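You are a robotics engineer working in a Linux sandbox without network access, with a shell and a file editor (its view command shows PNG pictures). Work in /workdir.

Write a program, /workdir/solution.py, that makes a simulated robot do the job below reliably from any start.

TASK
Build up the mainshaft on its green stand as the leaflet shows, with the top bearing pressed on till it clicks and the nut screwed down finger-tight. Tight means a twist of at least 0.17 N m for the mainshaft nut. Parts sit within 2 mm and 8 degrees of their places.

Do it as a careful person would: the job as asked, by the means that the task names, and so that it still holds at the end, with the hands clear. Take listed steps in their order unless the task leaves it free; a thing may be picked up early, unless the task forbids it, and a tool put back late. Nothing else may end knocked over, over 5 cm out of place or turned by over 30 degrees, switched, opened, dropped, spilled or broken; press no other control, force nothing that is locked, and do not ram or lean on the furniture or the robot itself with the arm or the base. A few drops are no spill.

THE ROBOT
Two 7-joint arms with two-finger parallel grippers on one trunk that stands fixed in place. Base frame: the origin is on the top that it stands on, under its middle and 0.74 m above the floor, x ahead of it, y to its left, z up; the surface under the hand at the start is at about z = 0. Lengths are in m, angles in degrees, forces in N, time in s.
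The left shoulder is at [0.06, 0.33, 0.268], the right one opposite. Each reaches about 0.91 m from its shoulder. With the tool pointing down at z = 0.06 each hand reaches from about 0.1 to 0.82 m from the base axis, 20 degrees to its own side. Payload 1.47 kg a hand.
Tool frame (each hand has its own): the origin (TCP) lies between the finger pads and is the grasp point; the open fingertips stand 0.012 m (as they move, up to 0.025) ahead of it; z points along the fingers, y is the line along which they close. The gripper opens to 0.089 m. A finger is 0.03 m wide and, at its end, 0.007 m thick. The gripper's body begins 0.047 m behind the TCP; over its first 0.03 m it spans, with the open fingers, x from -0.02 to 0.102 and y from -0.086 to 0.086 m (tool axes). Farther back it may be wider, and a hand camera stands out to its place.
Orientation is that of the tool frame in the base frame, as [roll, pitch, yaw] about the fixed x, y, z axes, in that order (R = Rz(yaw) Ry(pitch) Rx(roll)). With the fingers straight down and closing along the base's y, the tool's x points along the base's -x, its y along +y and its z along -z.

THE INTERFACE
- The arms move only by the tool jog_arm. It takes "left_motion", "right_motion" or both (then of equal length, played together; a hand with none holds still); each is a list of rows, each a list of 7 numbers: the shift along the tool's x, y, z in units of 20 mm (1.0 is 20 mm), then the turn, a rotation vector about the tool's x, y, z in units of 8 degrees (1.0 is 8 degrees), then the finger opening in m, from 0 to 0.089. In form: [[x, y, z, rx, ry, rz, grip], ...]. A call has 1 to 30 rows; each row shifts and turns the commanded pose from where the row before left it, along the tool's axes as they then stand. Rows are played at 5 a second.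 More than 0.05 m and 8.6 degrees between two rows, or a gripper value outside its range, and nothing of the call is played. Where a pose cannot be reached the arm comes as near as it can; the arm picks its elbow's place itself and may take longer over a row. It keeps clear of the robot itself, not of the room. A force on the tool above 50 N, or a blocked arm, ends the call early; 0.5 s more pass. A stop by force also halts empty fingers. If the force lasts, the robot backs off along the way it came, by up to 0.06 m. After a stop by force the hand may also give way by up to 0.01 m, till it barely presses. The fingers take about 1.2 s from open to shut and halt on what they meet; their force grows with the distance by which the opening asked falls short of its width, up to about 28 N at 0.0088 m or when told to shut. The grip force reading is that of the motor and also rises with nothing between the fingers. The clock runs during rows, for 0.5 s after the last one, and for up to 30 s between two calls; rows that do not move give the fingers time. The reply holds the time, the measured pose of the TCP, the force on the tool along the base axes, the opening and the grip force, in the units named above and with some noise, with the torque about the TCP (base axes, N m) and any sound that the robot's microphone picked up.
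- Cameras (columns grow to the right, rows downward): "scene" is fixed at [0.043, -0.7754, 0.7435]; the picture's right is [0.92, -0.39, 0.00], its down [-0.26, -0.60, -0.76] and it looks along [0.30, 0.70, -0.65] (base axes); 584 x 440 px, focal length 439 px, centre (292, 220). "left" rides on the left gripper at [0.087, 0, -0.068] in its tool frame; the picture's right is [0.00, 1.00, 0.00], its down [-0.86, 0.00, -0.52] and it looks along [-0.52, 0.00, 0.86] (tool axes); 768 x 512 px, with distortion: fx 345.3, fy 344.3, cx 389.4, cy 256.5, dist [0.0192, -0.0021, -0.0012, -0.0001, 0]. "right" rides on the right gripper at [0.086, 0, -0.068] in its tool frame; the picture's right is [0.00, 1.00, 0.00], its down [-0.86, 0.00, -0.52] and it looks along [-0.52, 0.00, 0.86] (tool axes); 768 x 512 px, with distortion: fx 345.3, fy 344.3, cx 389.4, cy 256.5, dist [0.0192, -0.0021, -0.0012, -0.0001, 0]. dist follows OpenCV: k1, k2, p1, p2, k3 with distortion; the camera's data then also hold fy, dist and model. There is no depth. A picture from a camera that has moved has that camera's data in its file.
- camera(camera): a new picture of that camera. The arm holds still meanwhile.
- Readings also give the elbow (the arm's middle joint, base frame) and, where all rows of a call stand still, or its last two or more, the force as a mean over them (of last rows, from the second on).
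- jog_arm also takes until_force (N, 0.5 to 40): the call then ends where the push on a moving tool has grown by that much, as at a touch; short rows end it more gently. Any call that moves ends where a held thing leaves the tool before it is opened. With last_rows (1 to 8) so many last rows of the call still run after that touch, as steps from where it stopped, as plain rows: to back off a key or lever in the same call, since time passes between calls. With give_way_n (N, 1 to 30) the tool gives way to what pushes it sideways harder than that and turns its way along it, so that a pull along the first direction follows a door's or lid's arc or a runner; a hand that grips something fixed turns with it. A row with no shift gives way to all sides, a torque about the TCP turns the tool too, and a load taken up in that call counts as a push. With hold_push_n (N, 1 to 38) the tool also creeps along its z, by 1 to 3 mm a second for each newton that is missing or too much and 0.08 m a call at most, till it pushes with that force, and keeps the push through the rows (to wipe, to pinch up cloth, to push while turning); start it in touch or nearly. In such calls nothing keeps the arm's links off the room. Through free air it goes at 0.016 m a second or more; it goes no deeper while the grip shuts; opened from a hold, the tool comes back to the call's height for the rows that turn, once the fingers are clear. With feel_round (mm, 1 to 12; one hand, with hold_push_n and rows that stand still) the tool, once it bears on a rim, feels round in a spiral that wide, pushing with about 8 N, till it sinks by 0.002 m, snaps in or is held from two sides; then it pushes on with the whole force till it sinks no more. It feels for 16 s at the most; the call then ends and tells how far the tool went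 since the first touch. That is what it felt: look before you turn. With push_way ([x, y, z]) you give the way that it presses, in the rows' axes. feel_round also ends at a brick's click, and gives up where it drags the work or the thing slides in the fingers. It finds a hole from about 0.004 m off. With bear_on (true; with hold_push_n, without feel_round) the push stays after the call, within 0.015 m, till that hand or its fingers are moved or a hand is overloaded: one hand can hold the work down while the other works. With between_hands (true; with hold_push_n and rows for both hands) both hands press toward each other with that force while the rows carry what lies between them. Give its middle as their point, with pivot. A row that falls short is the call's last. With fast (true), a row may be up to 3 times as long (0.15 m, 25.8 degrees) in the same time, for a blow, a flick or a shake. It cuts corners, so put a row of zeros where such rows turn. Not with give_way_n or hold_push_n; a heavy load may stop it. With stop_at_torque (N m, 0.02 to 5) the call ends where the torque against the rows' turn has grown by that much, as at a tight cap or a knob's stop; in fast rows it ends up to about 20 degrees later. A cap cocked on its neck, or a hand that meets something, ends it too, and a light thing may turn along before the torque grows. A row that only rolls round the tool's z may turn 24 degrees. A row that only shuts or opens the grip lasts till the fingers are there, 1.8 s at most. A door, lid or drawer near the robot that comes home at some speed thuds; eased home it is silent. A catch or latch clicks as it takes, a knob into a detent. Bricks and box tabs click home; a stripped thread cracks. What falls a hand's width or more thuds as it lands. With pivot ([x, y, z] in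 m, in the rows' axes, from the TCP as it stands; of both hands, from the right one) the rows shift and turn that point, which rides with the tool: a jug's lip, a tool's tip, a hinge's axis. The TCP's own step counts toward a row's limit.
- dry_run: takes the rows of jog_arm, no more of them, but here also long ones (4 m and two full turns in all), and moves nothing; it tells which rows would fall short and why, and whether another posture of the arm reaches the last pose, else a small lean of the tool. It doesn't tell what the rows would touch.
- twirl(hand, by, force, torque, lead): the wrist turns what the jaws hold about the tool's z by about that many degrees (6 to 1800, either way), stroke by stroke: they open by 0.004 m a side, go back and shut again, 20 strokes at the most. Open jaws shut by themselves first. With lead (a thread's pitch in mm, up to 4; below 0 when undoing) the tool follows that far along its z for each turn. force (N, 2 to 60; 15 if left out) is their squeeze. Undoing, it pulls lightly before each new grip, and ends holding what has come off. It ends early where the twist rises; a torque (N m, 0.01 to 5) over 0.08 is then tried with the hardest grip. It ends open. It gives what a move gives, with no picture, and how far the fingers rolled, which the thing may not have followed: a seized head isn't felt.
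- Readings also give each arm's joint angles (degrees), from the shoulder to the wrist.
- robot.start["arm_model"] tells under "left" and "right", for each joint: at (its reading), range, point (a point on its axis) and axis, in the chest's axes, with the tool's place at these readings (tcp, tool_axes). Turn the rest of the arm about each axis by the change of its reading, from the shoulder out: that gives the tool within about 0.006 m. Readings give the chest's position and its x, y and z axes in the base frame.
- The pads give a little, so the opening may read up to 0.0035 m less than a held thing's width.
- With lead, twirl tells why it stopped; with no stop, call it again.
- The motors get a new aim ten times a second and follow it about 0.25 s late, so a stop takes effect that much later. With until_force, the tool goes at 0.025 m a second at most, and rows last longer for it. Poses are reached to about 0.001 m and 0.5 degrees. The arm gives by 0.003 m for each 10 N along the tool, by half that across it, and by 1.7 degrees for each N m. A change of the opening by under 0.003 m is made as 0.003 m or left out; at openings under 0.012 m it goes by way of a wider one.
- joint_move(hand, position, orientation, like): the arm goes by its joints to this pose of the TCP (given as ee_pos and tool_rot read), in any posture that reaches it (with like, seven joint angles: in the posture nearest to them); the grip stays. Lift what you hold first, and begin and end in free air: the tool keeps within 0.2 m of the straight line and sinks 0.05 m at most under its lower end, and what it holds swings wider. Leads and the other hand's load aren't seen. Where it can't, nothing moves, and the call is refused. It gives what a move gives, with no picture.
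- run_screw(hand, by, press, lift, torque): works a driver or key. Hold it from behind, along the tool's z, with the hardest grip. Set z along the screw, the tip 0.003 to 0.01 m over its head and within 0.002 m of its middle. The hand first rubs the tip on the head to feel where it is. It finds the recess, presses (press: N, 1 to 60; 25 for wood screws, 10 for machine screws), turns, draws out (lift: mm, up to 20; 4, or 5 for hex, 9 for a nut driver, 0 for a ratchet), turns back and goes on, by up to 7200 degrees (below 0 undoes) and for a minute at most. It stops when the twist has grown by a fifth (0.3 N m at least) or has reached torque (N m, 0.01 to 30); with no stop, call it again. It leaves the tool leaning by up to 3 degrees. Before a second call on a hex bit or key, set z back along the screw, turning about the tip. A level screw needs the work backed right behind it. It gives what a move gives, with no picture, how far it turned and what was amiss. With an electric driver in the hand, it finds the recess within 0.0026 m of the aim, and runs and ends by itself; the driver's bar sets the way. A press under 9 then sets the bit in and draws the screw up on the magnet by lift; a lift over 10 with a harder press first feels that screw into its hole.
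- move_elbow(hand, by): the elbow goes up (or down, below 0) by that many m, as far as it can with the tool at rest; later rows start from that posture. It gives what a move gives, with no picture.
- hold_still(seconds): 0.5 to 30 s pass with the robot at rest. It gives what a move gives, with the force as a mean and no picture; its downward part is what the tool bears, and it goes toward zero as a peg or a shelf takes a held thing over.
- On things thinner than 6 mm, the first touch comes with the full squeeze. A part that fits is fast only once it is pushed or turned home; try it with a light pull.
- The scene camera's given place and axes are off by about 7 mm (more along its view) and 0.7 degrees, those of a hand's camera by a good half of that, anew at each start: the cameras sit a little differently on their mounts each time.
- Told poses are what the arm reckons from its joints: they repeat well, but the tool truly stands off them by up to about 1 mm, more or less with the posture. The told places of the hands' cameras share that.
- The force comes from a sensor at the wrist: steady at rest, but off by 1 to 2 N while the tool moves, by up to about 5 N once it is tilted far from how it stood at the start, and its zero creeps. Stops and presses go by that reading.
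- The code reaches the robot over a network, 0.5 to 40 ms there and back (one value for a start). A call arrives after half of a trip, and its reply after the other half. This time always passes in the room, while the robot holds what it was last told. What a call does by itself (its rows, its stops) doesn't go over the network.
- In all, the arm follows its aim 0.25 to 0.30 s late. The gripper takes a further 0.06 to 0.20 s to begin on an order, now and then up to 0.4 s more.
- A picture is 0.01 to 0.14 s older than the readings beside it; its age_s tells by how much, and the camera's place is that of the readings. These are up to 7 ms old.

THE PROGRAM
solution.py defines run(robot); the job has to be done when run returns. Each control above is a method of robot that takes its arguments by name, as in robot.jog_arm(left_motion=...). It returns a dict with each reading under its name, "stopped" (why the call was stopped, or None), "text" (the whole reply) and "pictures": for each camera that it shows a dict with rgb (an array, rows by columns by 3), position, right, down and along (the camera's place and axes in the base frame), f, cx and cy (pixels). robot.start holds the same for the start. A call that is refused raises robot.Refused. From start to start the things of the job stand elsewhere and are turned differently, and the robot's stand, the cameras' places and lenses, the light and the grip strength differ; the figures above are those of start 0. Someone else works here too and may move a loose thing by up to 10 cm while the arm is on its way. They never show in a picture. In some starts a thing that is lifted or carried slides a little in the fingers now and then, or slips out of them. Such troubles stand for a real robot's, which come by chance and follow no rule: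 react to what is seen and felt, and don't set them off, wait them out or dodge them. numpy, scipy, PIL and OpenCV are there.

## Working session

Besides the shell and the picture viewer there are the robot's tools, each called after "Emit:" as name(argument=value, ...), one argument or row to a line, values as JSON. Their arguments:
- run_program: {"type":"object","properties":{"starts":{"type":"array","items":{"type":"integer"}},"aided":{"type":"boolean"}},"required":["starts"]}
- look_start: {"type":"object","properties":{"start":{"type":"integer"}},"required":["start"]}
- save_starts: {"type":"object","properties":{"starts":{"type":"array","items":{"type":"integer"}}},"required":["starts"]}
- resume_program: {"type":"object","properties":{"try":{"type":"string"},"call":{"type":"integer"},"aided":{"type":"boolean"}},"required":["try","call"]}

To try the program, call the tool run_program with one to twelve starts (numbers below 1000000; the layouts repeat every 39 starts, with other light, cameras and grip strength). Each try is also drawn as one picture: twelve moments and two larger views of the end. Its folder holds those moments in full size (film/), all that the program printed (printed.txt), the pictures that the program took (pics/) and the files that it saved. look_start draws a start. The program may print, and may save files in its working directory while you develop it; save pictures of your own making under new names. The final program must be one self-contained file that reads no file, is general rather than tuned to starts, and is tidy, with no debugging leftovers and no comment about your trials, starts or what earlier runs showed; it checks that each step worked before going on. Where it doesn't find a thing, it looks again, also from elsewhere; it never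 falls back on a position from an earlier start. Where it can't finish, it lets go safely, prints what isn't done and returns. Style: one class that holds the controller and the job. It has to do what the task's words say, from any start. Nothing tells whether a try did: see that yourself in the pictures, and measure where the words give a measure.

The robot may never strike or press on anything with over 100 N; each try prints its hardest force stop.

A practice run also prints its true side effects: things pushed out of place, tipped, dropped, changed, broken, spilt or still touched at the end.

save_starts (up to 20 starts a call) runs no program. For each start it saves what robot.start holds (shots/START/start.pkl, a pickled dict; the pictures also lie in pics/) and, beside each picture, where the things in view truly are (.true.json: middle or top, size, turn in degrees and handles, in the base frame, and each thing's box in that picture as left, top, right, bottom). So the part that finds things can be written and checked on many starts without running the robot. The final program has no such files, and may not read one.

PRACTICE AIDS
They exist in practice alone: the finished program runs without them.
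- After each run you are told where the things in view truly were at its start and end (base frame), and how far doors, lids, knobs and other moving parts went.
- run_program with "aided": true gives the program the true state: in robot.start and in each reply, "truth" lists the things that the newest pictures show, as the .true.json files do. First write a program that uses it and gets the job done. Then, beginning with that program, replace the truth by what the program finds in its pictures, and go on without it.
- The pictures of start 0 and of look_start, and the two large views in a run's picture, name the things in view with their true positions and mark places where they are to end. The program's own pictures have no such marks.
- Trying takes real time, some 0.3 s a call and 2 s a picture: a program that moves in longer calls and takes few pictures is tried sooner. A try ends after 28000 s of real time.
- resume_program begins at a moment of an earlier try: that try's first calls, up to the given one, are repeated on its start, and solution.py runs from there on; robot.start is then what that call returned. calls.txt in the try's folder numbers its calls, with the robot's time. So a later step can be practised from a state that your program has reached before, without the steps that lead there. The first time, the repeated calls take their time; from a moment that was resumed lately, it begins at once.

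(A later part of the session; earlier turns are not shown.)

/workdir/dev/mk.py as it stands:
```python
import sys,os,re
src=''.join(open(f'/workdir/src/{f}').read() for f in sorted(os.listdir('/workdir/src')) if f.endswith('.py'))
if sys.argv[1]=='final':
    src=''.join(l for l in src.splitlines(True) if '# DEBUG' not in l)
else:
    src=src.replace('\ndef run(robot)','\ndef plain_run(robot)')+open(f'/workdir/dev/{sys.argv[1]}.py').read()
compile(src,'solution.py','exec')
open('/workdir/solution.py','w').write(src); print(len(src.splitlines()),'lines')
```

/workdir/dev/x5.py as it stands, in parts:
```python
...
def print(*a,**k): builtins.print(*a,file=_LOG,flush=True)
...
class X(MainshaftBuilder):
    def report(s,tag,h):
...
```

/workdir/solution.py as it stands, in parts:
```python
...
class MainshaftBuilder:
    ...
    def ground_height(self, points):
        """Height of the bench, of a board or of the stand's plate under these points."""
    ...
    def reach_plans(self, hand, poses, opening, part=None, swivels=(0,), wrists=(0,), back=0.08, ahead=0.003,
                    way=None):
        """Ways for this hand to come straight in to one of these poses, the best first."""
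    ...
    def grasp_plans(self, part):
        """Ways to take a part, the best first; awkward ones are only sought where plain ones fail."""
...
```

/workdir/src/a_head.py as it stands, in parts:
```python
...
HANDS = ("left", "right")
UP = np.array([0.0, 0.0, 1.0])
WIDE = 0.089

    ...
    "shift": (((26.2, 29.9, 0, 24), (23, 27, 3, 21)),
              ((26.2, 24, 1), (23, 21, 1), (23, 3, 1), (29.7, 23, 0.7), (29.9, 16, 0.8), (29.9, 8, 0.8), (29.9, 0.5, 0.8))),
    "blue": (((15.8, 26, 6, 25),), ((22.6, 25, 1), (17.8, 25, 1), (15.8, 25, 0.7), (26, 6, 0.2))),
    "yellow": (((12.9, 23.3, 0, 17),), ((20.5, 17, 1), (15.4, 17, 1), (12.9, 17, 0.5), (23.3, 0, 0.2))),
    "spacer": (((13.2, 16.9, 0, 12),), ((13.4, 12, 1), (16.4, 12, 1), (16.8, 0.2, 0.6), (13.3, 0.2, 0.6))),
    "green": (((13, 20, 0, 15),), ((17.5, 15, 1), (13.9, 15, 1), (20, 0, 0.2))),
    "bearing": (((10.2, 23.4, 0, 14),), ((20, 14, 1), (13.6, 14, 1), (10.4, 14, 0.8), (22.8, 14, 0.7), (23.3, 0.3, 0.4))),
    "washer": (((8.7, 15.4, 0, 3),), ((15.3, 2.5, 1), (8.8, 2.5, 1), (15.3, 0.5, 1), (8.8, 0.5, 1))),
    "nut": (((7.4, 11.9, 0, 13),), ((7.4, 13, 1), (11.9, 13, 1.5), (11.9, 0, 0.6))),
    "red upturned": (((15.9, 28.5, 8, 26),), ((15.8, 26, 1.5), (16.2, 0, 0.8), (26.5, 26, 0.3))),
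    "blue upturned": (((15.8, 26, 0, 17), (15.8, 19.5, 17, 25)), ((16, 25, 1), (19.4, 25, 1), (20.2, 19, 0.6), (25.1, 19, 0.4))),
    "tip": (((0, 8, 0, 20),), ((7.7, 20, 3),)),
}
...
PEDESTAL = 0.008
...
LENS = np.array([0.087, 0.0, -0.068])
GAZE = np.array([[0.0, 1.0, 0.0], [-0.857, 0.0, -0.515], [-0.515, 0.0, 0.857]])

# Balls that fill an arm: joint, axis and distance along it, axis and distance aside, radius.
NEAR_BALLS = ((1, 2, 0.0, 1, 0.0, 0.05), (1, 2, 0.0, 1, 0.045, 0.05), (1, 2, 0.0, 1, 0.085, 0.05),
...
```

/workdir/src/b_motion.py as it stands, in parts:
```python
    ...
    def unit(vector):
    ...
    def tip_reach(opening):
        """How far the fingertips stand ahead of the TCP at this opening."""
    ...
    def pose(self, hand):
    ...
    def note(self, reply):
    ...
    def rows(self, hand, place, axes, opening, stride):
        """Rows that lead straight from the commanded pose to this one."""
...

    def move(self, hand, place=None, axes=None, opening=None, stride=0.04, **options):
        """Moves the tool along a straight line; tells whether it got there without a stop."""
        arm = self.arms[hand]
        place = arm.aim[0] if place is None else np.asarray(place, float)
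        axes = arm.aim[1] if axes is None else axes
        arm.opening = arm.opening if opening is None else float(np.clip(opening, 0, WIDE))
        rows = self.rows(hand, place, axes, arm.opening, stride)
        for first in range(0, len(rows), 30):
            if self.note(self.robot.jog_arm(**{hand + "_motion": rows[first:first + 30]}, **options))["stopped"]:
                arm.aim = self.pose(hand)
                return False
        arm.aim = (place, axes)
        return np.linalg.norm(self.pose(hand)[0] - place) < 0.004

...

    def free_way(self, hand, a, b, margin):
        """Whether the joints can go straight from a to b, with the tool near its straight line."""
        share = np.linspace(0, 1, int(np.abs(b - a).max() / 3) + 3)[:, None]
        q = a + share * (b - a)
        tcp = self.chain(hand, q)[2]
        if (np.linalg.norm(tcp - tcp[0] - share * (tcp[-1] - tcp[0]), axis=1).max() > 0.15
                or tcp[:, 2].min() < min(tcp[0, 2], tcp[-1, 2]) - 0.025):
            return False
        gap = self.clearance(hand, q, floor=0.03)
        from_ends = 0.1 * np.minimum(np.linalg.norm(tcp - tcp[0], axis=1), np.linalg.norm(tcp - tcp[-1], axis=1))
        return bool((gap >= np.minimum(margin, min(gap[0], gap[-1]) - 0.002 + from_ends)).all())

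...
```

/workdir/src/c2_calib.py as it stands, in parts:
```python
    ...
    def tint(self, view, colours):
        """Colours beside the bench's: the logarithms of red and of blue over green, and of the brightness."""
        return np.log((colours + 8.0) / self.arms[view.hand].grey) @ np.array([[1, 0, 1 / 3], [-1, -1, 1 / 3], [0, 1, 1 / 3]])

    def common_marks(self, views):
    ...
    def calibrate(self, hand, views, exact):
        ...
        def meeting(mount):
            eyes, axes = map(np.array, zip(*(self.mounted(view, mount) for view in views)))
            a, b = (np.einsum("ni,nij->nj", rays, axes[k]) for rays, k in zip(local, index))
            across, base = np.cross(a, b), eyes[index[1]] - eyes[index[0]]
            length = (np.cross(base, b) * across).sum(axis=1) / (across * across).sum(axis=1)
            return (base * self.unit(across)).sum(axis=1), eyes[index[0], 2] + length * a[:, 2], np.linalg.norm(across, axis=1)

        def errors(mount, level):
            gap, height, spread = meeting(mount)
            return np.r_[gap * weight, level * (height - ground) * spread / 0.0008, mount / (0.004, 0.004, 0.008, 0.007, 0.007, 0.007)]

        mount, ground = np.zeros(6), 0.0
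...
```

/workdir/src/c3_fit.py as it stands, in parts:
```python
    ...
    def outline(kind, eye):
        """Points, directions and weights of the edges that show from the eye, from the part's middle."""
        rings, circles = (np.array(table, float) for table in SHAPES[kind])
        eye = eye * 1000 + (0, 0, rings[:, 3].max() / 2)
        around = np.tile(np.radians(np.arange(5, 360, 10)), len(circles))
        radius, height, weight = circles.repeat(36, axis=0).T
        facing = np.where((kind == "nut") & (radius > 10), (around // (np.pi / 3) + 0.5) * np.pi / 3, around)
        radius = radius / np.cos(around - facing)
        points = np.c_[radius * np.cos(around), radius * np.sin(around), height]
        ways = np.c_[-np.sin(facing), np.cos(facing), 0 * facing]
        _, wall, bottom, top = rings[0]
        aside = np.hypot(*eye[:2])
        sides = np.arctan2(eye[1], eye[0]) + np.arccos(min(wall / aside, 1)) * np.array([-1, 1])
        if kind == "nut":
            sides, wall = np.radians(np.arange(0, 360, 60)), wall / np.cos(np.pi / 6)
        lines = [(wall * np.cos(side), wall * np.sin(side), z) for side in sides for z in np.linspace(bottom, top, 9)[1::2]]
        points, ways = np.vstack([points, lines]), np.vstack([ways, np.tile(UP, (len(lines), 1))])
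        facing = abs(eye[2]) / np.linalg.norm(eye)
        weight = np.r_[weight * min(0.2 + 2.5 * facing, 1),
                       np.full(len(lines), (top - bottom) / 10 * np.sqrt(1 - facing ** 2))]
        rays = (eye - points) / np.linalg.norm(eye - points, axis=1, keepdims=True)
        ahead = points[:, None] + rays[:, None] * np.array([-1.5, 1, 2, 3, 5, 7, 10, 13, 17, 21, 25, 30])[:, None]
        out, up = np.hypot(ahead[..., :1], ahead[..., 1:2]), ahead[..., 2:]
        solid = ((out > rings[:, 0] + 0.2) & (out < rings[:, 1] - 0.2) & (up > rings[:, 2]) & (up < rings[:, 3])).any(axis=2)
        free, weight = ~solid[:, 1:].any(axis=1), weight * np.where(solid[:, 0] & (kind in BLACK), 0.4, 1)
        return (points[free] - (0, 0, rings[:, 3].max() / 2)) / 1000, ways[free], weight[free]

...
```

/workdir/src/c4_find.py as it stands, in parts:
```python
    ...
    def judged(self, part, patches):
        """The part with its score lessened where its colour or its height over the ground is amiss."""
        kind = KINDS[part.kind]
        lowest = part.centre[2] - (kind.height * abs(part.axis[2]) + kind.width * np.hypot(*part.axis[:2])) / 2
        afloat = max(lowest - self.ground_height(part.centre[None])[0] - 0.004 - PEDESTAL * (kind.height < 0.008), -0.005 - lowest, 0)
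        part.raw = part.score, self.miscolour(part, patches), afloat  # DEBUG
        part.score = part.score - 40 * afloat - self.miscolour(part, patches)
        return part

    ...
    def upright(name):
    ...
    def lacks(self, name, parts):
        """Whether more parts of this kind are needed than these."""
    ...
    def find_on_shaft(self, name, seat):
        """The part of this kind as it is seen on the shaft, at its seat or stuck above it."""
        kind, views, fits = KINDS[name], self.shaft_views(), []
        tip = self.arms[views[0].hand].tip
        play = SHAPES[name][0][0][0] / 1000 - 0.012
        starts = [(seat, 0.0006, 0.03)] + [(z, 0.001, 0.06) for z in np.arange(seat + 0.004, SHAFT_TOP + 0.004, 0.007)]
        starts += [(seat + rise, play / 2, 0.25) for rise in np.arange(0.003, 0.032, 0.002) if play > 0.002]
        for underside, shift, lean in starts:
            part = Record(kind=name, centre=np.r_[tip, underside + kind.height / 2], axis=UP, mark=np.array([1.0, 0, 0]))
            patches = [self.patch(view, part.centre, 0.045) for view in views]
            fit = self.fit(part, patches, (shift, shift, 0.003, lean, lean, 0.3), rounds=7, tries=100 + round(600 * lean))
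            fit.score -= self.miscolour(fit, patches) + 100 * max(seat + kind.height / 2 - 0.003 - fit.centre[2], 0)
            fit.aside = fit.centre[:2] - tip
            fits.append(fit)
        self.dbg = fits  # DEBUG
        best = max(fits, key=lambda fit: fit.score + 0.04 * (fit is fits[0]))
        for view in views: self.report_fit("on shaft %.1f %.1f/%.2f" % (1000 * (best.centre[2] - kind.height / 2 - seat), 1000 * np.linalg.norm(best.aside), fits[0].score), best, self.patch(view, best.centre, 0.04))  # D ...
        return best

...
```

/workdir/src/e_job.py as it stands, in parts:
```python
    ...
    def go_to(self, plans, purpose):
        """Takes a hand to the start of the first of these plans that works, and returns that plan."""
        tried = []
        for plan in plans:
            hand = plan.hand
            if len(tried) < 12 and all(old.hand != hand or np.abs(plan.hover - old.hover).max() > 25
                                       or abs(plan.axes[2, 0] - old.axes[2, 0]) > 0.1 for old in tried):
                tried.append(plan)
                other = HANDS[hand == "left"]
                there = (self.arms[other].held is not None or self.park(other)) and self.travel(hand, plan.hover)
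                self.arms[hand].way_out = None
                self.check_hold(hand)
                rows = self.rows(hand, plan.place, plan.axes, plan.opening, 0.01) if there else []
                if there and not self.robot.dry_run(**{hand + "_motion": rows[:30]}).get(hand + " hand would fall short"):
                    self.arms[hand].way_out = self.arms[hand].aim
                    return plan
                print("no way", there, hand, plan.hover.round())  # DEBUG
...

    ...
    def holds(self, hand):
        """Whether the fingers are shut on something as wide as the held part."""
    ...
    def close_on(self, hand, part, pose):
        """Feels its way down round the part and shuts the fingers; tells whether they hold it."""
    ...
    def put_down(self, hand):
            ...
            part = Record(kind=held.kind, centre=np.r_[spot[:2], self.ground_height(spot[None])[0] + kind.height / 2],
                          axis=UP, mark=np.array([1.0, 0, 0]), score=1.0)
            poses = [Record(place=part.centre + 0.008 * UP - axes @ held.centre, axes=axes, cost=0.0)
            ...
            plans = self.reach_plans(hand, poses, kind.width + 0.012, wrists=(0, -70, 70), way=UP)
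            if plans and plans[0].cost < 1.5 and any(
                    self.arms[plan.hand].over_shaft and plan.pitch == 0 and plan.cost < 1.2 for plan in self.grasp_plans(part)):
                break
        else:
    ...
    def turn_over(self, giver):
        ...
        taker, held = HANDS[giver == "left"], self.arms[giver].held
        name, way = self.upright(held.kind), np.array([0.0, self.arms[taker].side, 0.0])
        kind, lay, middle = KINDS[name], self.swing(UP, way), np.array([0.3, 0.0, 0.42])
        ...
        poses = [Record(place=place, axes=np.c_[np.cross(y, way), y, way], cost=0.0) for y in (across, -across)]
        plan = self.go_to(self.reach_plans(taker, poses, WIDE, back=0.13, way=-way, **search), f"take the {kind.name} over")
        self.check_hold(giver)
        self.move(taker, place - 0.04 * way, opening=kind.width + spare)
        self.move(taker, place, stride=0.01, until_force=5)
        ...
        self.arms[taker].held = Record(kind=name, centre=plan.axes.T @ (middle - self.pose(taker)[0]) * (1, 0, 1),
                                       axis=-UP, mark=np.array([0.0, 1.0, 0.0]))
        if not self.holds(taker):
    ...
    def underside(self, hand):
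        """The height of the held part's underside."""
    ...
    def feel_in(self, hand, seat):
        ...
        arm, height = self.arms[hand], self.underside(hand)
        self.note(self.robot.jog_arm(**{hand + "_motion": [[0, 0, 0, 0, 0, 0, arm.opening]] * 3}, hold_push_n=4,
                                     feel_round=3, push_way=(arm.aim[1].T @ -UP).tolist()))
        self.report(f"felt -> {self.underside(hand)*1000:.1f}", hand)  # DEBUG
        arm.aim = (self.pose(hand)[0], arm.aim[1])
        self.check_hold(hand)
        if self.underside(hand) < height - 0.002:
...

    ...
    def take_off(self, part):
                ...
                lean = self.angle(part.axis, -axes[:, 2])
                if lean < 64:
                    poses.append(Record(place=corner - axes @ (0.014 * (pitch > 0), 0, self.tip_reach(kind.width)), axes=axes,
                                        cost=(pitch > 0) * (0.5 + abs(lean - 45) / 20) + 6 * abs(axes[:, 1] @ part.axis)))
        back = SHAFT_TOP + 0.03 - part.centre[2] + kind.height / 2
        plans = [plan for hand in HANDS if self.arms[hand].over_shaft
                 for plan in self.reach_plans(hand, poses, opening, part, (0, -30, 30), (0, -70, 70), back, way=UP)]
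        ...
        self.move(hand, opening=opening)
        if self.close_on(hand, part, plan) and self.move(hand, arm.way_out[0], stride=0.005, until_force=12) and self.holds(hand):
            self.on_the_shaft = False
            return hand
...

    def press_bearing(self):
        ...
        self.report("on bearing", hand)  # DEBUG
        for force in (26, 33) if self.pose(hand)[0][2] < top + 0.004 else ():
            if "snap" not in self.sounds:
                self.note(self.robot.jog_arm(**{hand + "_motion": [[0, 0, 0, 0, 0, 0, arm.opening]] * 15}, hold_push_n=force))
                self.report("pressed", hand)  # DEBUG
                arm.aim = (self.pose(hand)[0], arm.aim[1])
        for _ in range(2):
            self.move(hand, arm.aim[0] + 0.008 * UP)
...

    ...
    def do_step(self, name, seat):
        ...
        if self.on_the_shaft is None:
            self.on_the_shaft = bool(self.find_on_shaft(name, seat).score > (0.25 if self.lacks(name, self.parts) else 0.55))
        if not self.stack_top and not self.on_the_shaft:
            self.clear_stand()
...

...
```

```bash
cd /workdir; cp -r src /tmp/src_before_tidy; python - <<'E'
import glob
def sub(f,a,b,n=1):
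    f='src/'+f; s=open(f).read(); assert s.count(a)==n,(f,a,s.count(a)); open(f,'w').write(s.replace(a,b))
H='a_head.py'
sub(H,'''UP = np.array([0.0, 0.0, 1.0])
''','''AHEAD, _, UP = np.eye(3)
''')
sub(H,'''AHEAD, _, UP = np.eye(3)
''','''AHEAD, LEFT, UP = np.eye(3)
''')
for f in glob.glob('src/*.py'):
    s=open(f).read(); s=s.replace('mark=np.array([1.0, 0, 0])','mark=AHEAD').replace('mark=np.array([0.0, 1.0, 0.0])','mark=LEFT'); open(f,'w').write(s)
sub(H,'''              ((26.2, 24, 1), (23, 21, 1), (23, 3, 1), (29.7, 23, 0.7), (29.9, 16, 0.8), (29.9, 8, 0.8), (29.9, 0.5, 0.8))),
''','''              ((26.2, 24, 1), (23, 21, 1), (23, 3, 1), (29.7, 23, 0.7), (29.9, 16, 0.8), (29.9, 8, 0.8),
               (29.9, 0.5, 0.8))),
''')
sub(H,'''    "bearing": (((10.2, 23.4, 0, 14),), ((20''','''    "bearing": (((10.2, 23.4, 0, 14),),
                ((20''')
sub(H,'''(15.8, 19.5, 17, 25)), ((16, 25, 1)''','''(15.8, 19.5, 17, 25)),
                      ((16, 25, 1)''')
C='c2_calib.py'
sub(C,'''        return np.log((colours + 8.0) / self.arms[view.hand].grey) @ np.array([[1, 0, 1 / 3], [-1, -1, 1 / 3], [0, 1, 1 / 3]])
''','''        mix = np.array([[1, 0, 1 / 3], [-1, -1, 1 / 3], [0, 1, 1 / 3]])
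        return np.log((colours + 8.0) / self.arms[view.hand].grey) @ mix
''')
sub(C,'''            return (base * self.unit(across)).sum(axis=1), eyes[index[0], 2] + length * a[:, 2], np.linalg.norm(across, axis=1)
''','''            gap = (base * self.unit(across)).sum(axis=1)
            return gap, eyes[index[0], 2] + length * a[:, 2], np.linalg.norm(across, axis=1)
''')
sub(C,'''            return np.r_[gap * weight, level * (height - ground) * spread / 0.0008, mount / (0.004, 0.004, 0.008, 0.007, 0.007, 0.007)]
''','''            return np.r_[gap * weight, level * (height - ground) * spread / 0.0008, mount / MOUNT_DOUBT]
''')
sub(H,'''GAZE = np.array([[0.0, 1.0, 0.0], [-0.857, 0.0, -0.515], [-0.515, 0.0, 0.857]])
''','''GAZE = np.array([[0.0, 1.0, 0.0], [-0.857, 0.0, -0.515], [-0.515, 0.0, 0.857]])
MOUNT_DOUBT = (0.004, 0.004, 0.008, 0.007, 0.007, 0.007)
''')
F='c3_fit.py'
sub(F,'''        lines = [(wall * np.cos(side), wall * np.sin(side), z) for side in sides for z in np.linspace(bottom, top, 9)[1::2]]
''','''        lines = [(wall * np.cos(side), wall * np.sin(side), z)
                 for side in sides for z in np.linspace(bottom, top, 9)[1::2]]
''')
sub(F,'''        solid = ((out > rings[:, 0] + 0.2) & (out < rings[:, 1] - 0.2) & (up > rings[:, 2]) & (up < rings[:, 3])).any(axis=2)
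''','''        solid = ((out > rings[:, 0] + 0.2) & (out < rings[:, 1] - 0.2)
                 & (up > rings[:, 2]) & (up < rings[:, 3])).any(axis=2)
''')
G='c4_find.py'
sub(G,'''        afloat = max(lowest - self.ground_height(part.centre[None])[0] - 0.004 - PEDESTAL * (kind.height < 0.008), -0.005 - lowest, 0)
''','''        support = self.ground_height(part.centre[None])[0] + PEDESTAL * (kind.height < 0.008)
        afloat = max(lowest - support - 0.004, -0.005 - lowest, 0)
''')
sub(G,'''            fit = self.fit(part, patches, (shift, shift, 0.003, lean, lean, 0.3), rounds=7, tries=100 + round(600 * lean))
''','''            spread = (shift, shift, 0.003, lean, lean, 0.3)
            fit = self.fit(part, patches, spread, rounds=7, tries=100 + round(600 * lean))
''')
J='e_job.py'
sub(J,'''                rows = self.rows(hand, plan.place, plan.axes, plan.opening, 0.01) if there else []
                if there and not self.robot.dry_run(**{hand + "_motion": rows[:30]}).get(hand + " hand would fall short"):
''','''                if there and self.can_follow(hand, self.rows(hand, plan.place, plan.axes, plan.opening, 0.01)):
''')
sub('b_motion.py','''    def move(self, hand, place=None''','''    def can_follow(self, hand, rows):
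        return not self.robot.dry_run(**{hand + "_motion": rows[:30]}).get(hand + " hand would fall short")

    def move(self, hand, place=None''')
sub('b_motion.py','''    def free_way(self''','''    def push(self, hand, force, rows, **options):
        """Pushes with this force for so many rows, and takes the place that the tool gets to as its aim."""
        arm = self.arms[hand]
        motion = {hand + "_motion": [[0, 0, 0, 0, 0, 0, arm.opening]] * rows}
        self.note(self.robot.jog_arm(**motion, hold_push_n=force, **options))
        arm.aim = (self.pose(hand)[0], arm.aim[1])

    def free_way(self''')
sub(J,'''        self.note(self.robot.jog_arm(**{hand + "_motion": [[0, 0, 0, 0, 0, 0, arm.opening]] * 3}, hold_push_n=4,
                                     feel_round=3, push_way=(arm.aim[1].T @ -UP).tolist()))
        self.report(f"felt -> {self.underside(hand)*1000:.1f}", hand)  # DEBUG
        arm.aim = (self.pose(hand)[0], arm.aim[1])
''','''        self.push(hand, 4, 3, feel_round=3, push_way=(arm.aim[1].T @ -UP).tolist())
        self.report(f"felt -> {self.underside(hand)*1000:.1f}", hand)  # DEBUG
''')
sub(J,'''        for force in (26, 33) if self.pose(hand)[0][2] < top + 0.004 else ():
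            if "snap" not in self.sounds:
                self.note(self.robot.jog_arm(**{hand + "_motion": [[0, 0, 0, 0, 0, 0, arm.opening]] * 15}, hold_push_n=force))
                self.report("pressed", hand)  # DEBUG
                arm.aim = (self.pose(hand)[0], arm.aim[1])
''','''        on_bearing = self.pose(hand)[0][2] < top + 0.004
        for force in (26, 33):
            if on_bearing and "snap" not in self.sounds:
                self.push(hand, force, 15)
                self.report("pressed", hand)  # DEBUG
''')
sub(J,'''            if plans and plans[0].cost < 1.5 and any(
                    self.arms[plan.hand].over_shaft and plan.pitch == 0 and plan.cost < 1.2 for plan in self.grasp_plans(part)):
''','''            if plans and plans[0].cost < 1.5 and any(plan.pitch == 0 and plan.cost < 1.2
                                                     for plan in self.grasp_plans(part)
                                                     if self.arms[plan.hand].over_shaft):
''')
sub(J,'''        plan = self.go_to(self.reach_plans(taker, poses, WIDE, back=0.13, way=-way, **search), f"take the {kind.name} over")
''','''        plan = self.go_to(self.reach_plans(taker, poses, WIDE, back=0.13, way=-way, **search),
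                          f"take the {kind.name} over")
''')
sub(J,'''                if lean < 64:
                    poses.append(Record(place=corner - axes @ (0.014 * (pitch > 0), 0, self.tip_reach(kind.width)), axes=axes,
                                        cost=(pitch > 0) * (0.5 + abs(lean - 45) / 20) + 6 * abs(axes[:, 1] @ part.axis)))
''','''                if lean < 64:
                    place = corner - axes @ (0.014 * (pitch > 0), 0, self.tip_reach(kind.width))
                    cost = (pitch > 0) * (0.5 + abs(lean - 45) / 20) + 6 * abs(axes[:, 1] @ part.axis)
                    poses.append(Record(place=place, axes=axes, cost=cost))
''')
sub(J,'''        if self.close_on(hand, part, plan) and self.move(hand, arm.way_out[0], stride=0.005, until_force=12) and self.holds(hand):
''','''        if (self.close_on(hand, part, plan)
                and self.move(hand, arm.way_out[0], stride=0.005, until_force=12) and self.holds(hand)):
''')
sub(J,'''            self.on_the_shaft = bool(self.find_on_shaft(name, seat).score > (0.25 if self.lacks(name, self.parts) else 0.55))
''','''            least = 0.25 if self.lacks(name, self.parts) else 0.55
            self.on_the_shaft = bool(self.find_on_shaft(name, seat).score > least)
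''')
sub(J,'name, way = self.upright(held.kind), np.array([0.0, self.arms[taker].side, 0.0])','name, way = self.upright(held.kind), self.arms[taker].side * LEFT')
E
grep -n "mark *[-+*]=\|axis *[-+*]=\|mark\[.*\] *=\|axis\[.*\] *=" src/*.py
python dev/mk.py final; awk 'length>120{print FILENAME":"FNR": "length": "$0}' solution.py
python - <<'E'
import ast,re
src=open('/workdir/solution.py').read(); t=ast.parse(src)
# unused names / methods / attributes
names=[n.id for n in ast.walk(t) if isinstance(n,ast.Name) and isinstance(n.ctx,ast.Load)]
attrs=[n.attr for n in ast.walk(t) if isinstance(n,ast.Attribute) and isinstance(n.ctx,ast.Load)]
for n in t.body:
    if isinstance(n,ast.Assign):
        for x in ast.walk(n.targets[0]):
            if isinstance(x,ast.Name) and x.id not in names: print('unused const',x.id)
cls=[n for n in t.body if isinstance(n,ast.ClassDef)][0]
meths={f.name for f in cls.body if isinstance(f,ast.FunctionDef)}
for f in cls.body:
    if isinstance(f,ast.FunctionDef):
        if f.name not in attrs and f.name!='__init__': print('unused method',f.name)
        st={n.id for n in ast.walk(f) if isinstance(n,ast.Name) and isinstance(n.ctx,ast.Store)}|{a.arg for a in f.args.args}
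        ld={n.id for n in ast.walk(f) if isinstance(n,ast.Name) and isinstance(n.ctx,ast.Load)}
        for v in st-ld-{'_'}: print('unused var',f.name,v)
        import builtins
        glob={x.id for n in t.body if isinstance(n,ast.Assign) for x in ast.walk(n.targets[0]) if isinstance(x,ast.Name)}|{'np','cv2','heapq','suppress','Record','ndimage','least_squares','Rotation'}|set(dir(builtins))
        inner={a.arg for g in ast.walk(f) if isinstance(g,(ast.FunctionDef,ast.Lambda)) for a in g.args.args+([g.args.kwarg] if g.args.kwarg else [])}|{g.name for g in ast.walk(f) if isinstance(g,ast.FunctionDef)}|{g.name for g in ast.walk(f) if isinstance(g,ast.ExceptHandler)}
        for v in ld-st-glob-inner: print('undefined',f.name,v)
selfattr={n.attr for n in ast.walk(t) if isinstance(n,ast.Attribute) and isinstance(n.value,ast.Name) and n.value.id in('self','cls') and isinstance(n.ctx,ast.Load)}
stored={n.attr for n in ast.walk(t) if isinstance(n,ast.Attribute) and isinstance(n.ctx,ast.Store)}
print('missing',selfattr-meths-stored); print('stored unused',stored-set(attrs))
print([l for l in src.splitlines() if 'print(' in l])
E
```

```text
1677 lines
missing set()
stored unused set()
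['                print(f"Mishap: {why}.")', '            print("Not done: " + ", ".join(KINDS[name].name for name in self.needed) + ".")', '            print("The mainshaft is built up, with the bearing pressed home and the nut tight.")']
```

```bash
cd /workdir; python dev/mk.py x4; cat dev/sum.sh
```

```text
1766 lines
for d in runs/$1_start*; do echo "--- $d $(tail -1 $d/log.txt)"; grep -E 'Mishap|Not done|take off|put down|refused|jogged|off posture|no way|heard|felt|STOP|twirl' $d/log.txt | grep -v "STOP.*sank" | grep -v "\['heard: snap'\]" | sed 's/stopped in row . (.* hand): //; s/; the commanded pose is now the measured one//; s/ F \[.*//' | cut -c1-130 | grep -v -E 'STOP.*(torque|twist)' ; done
```

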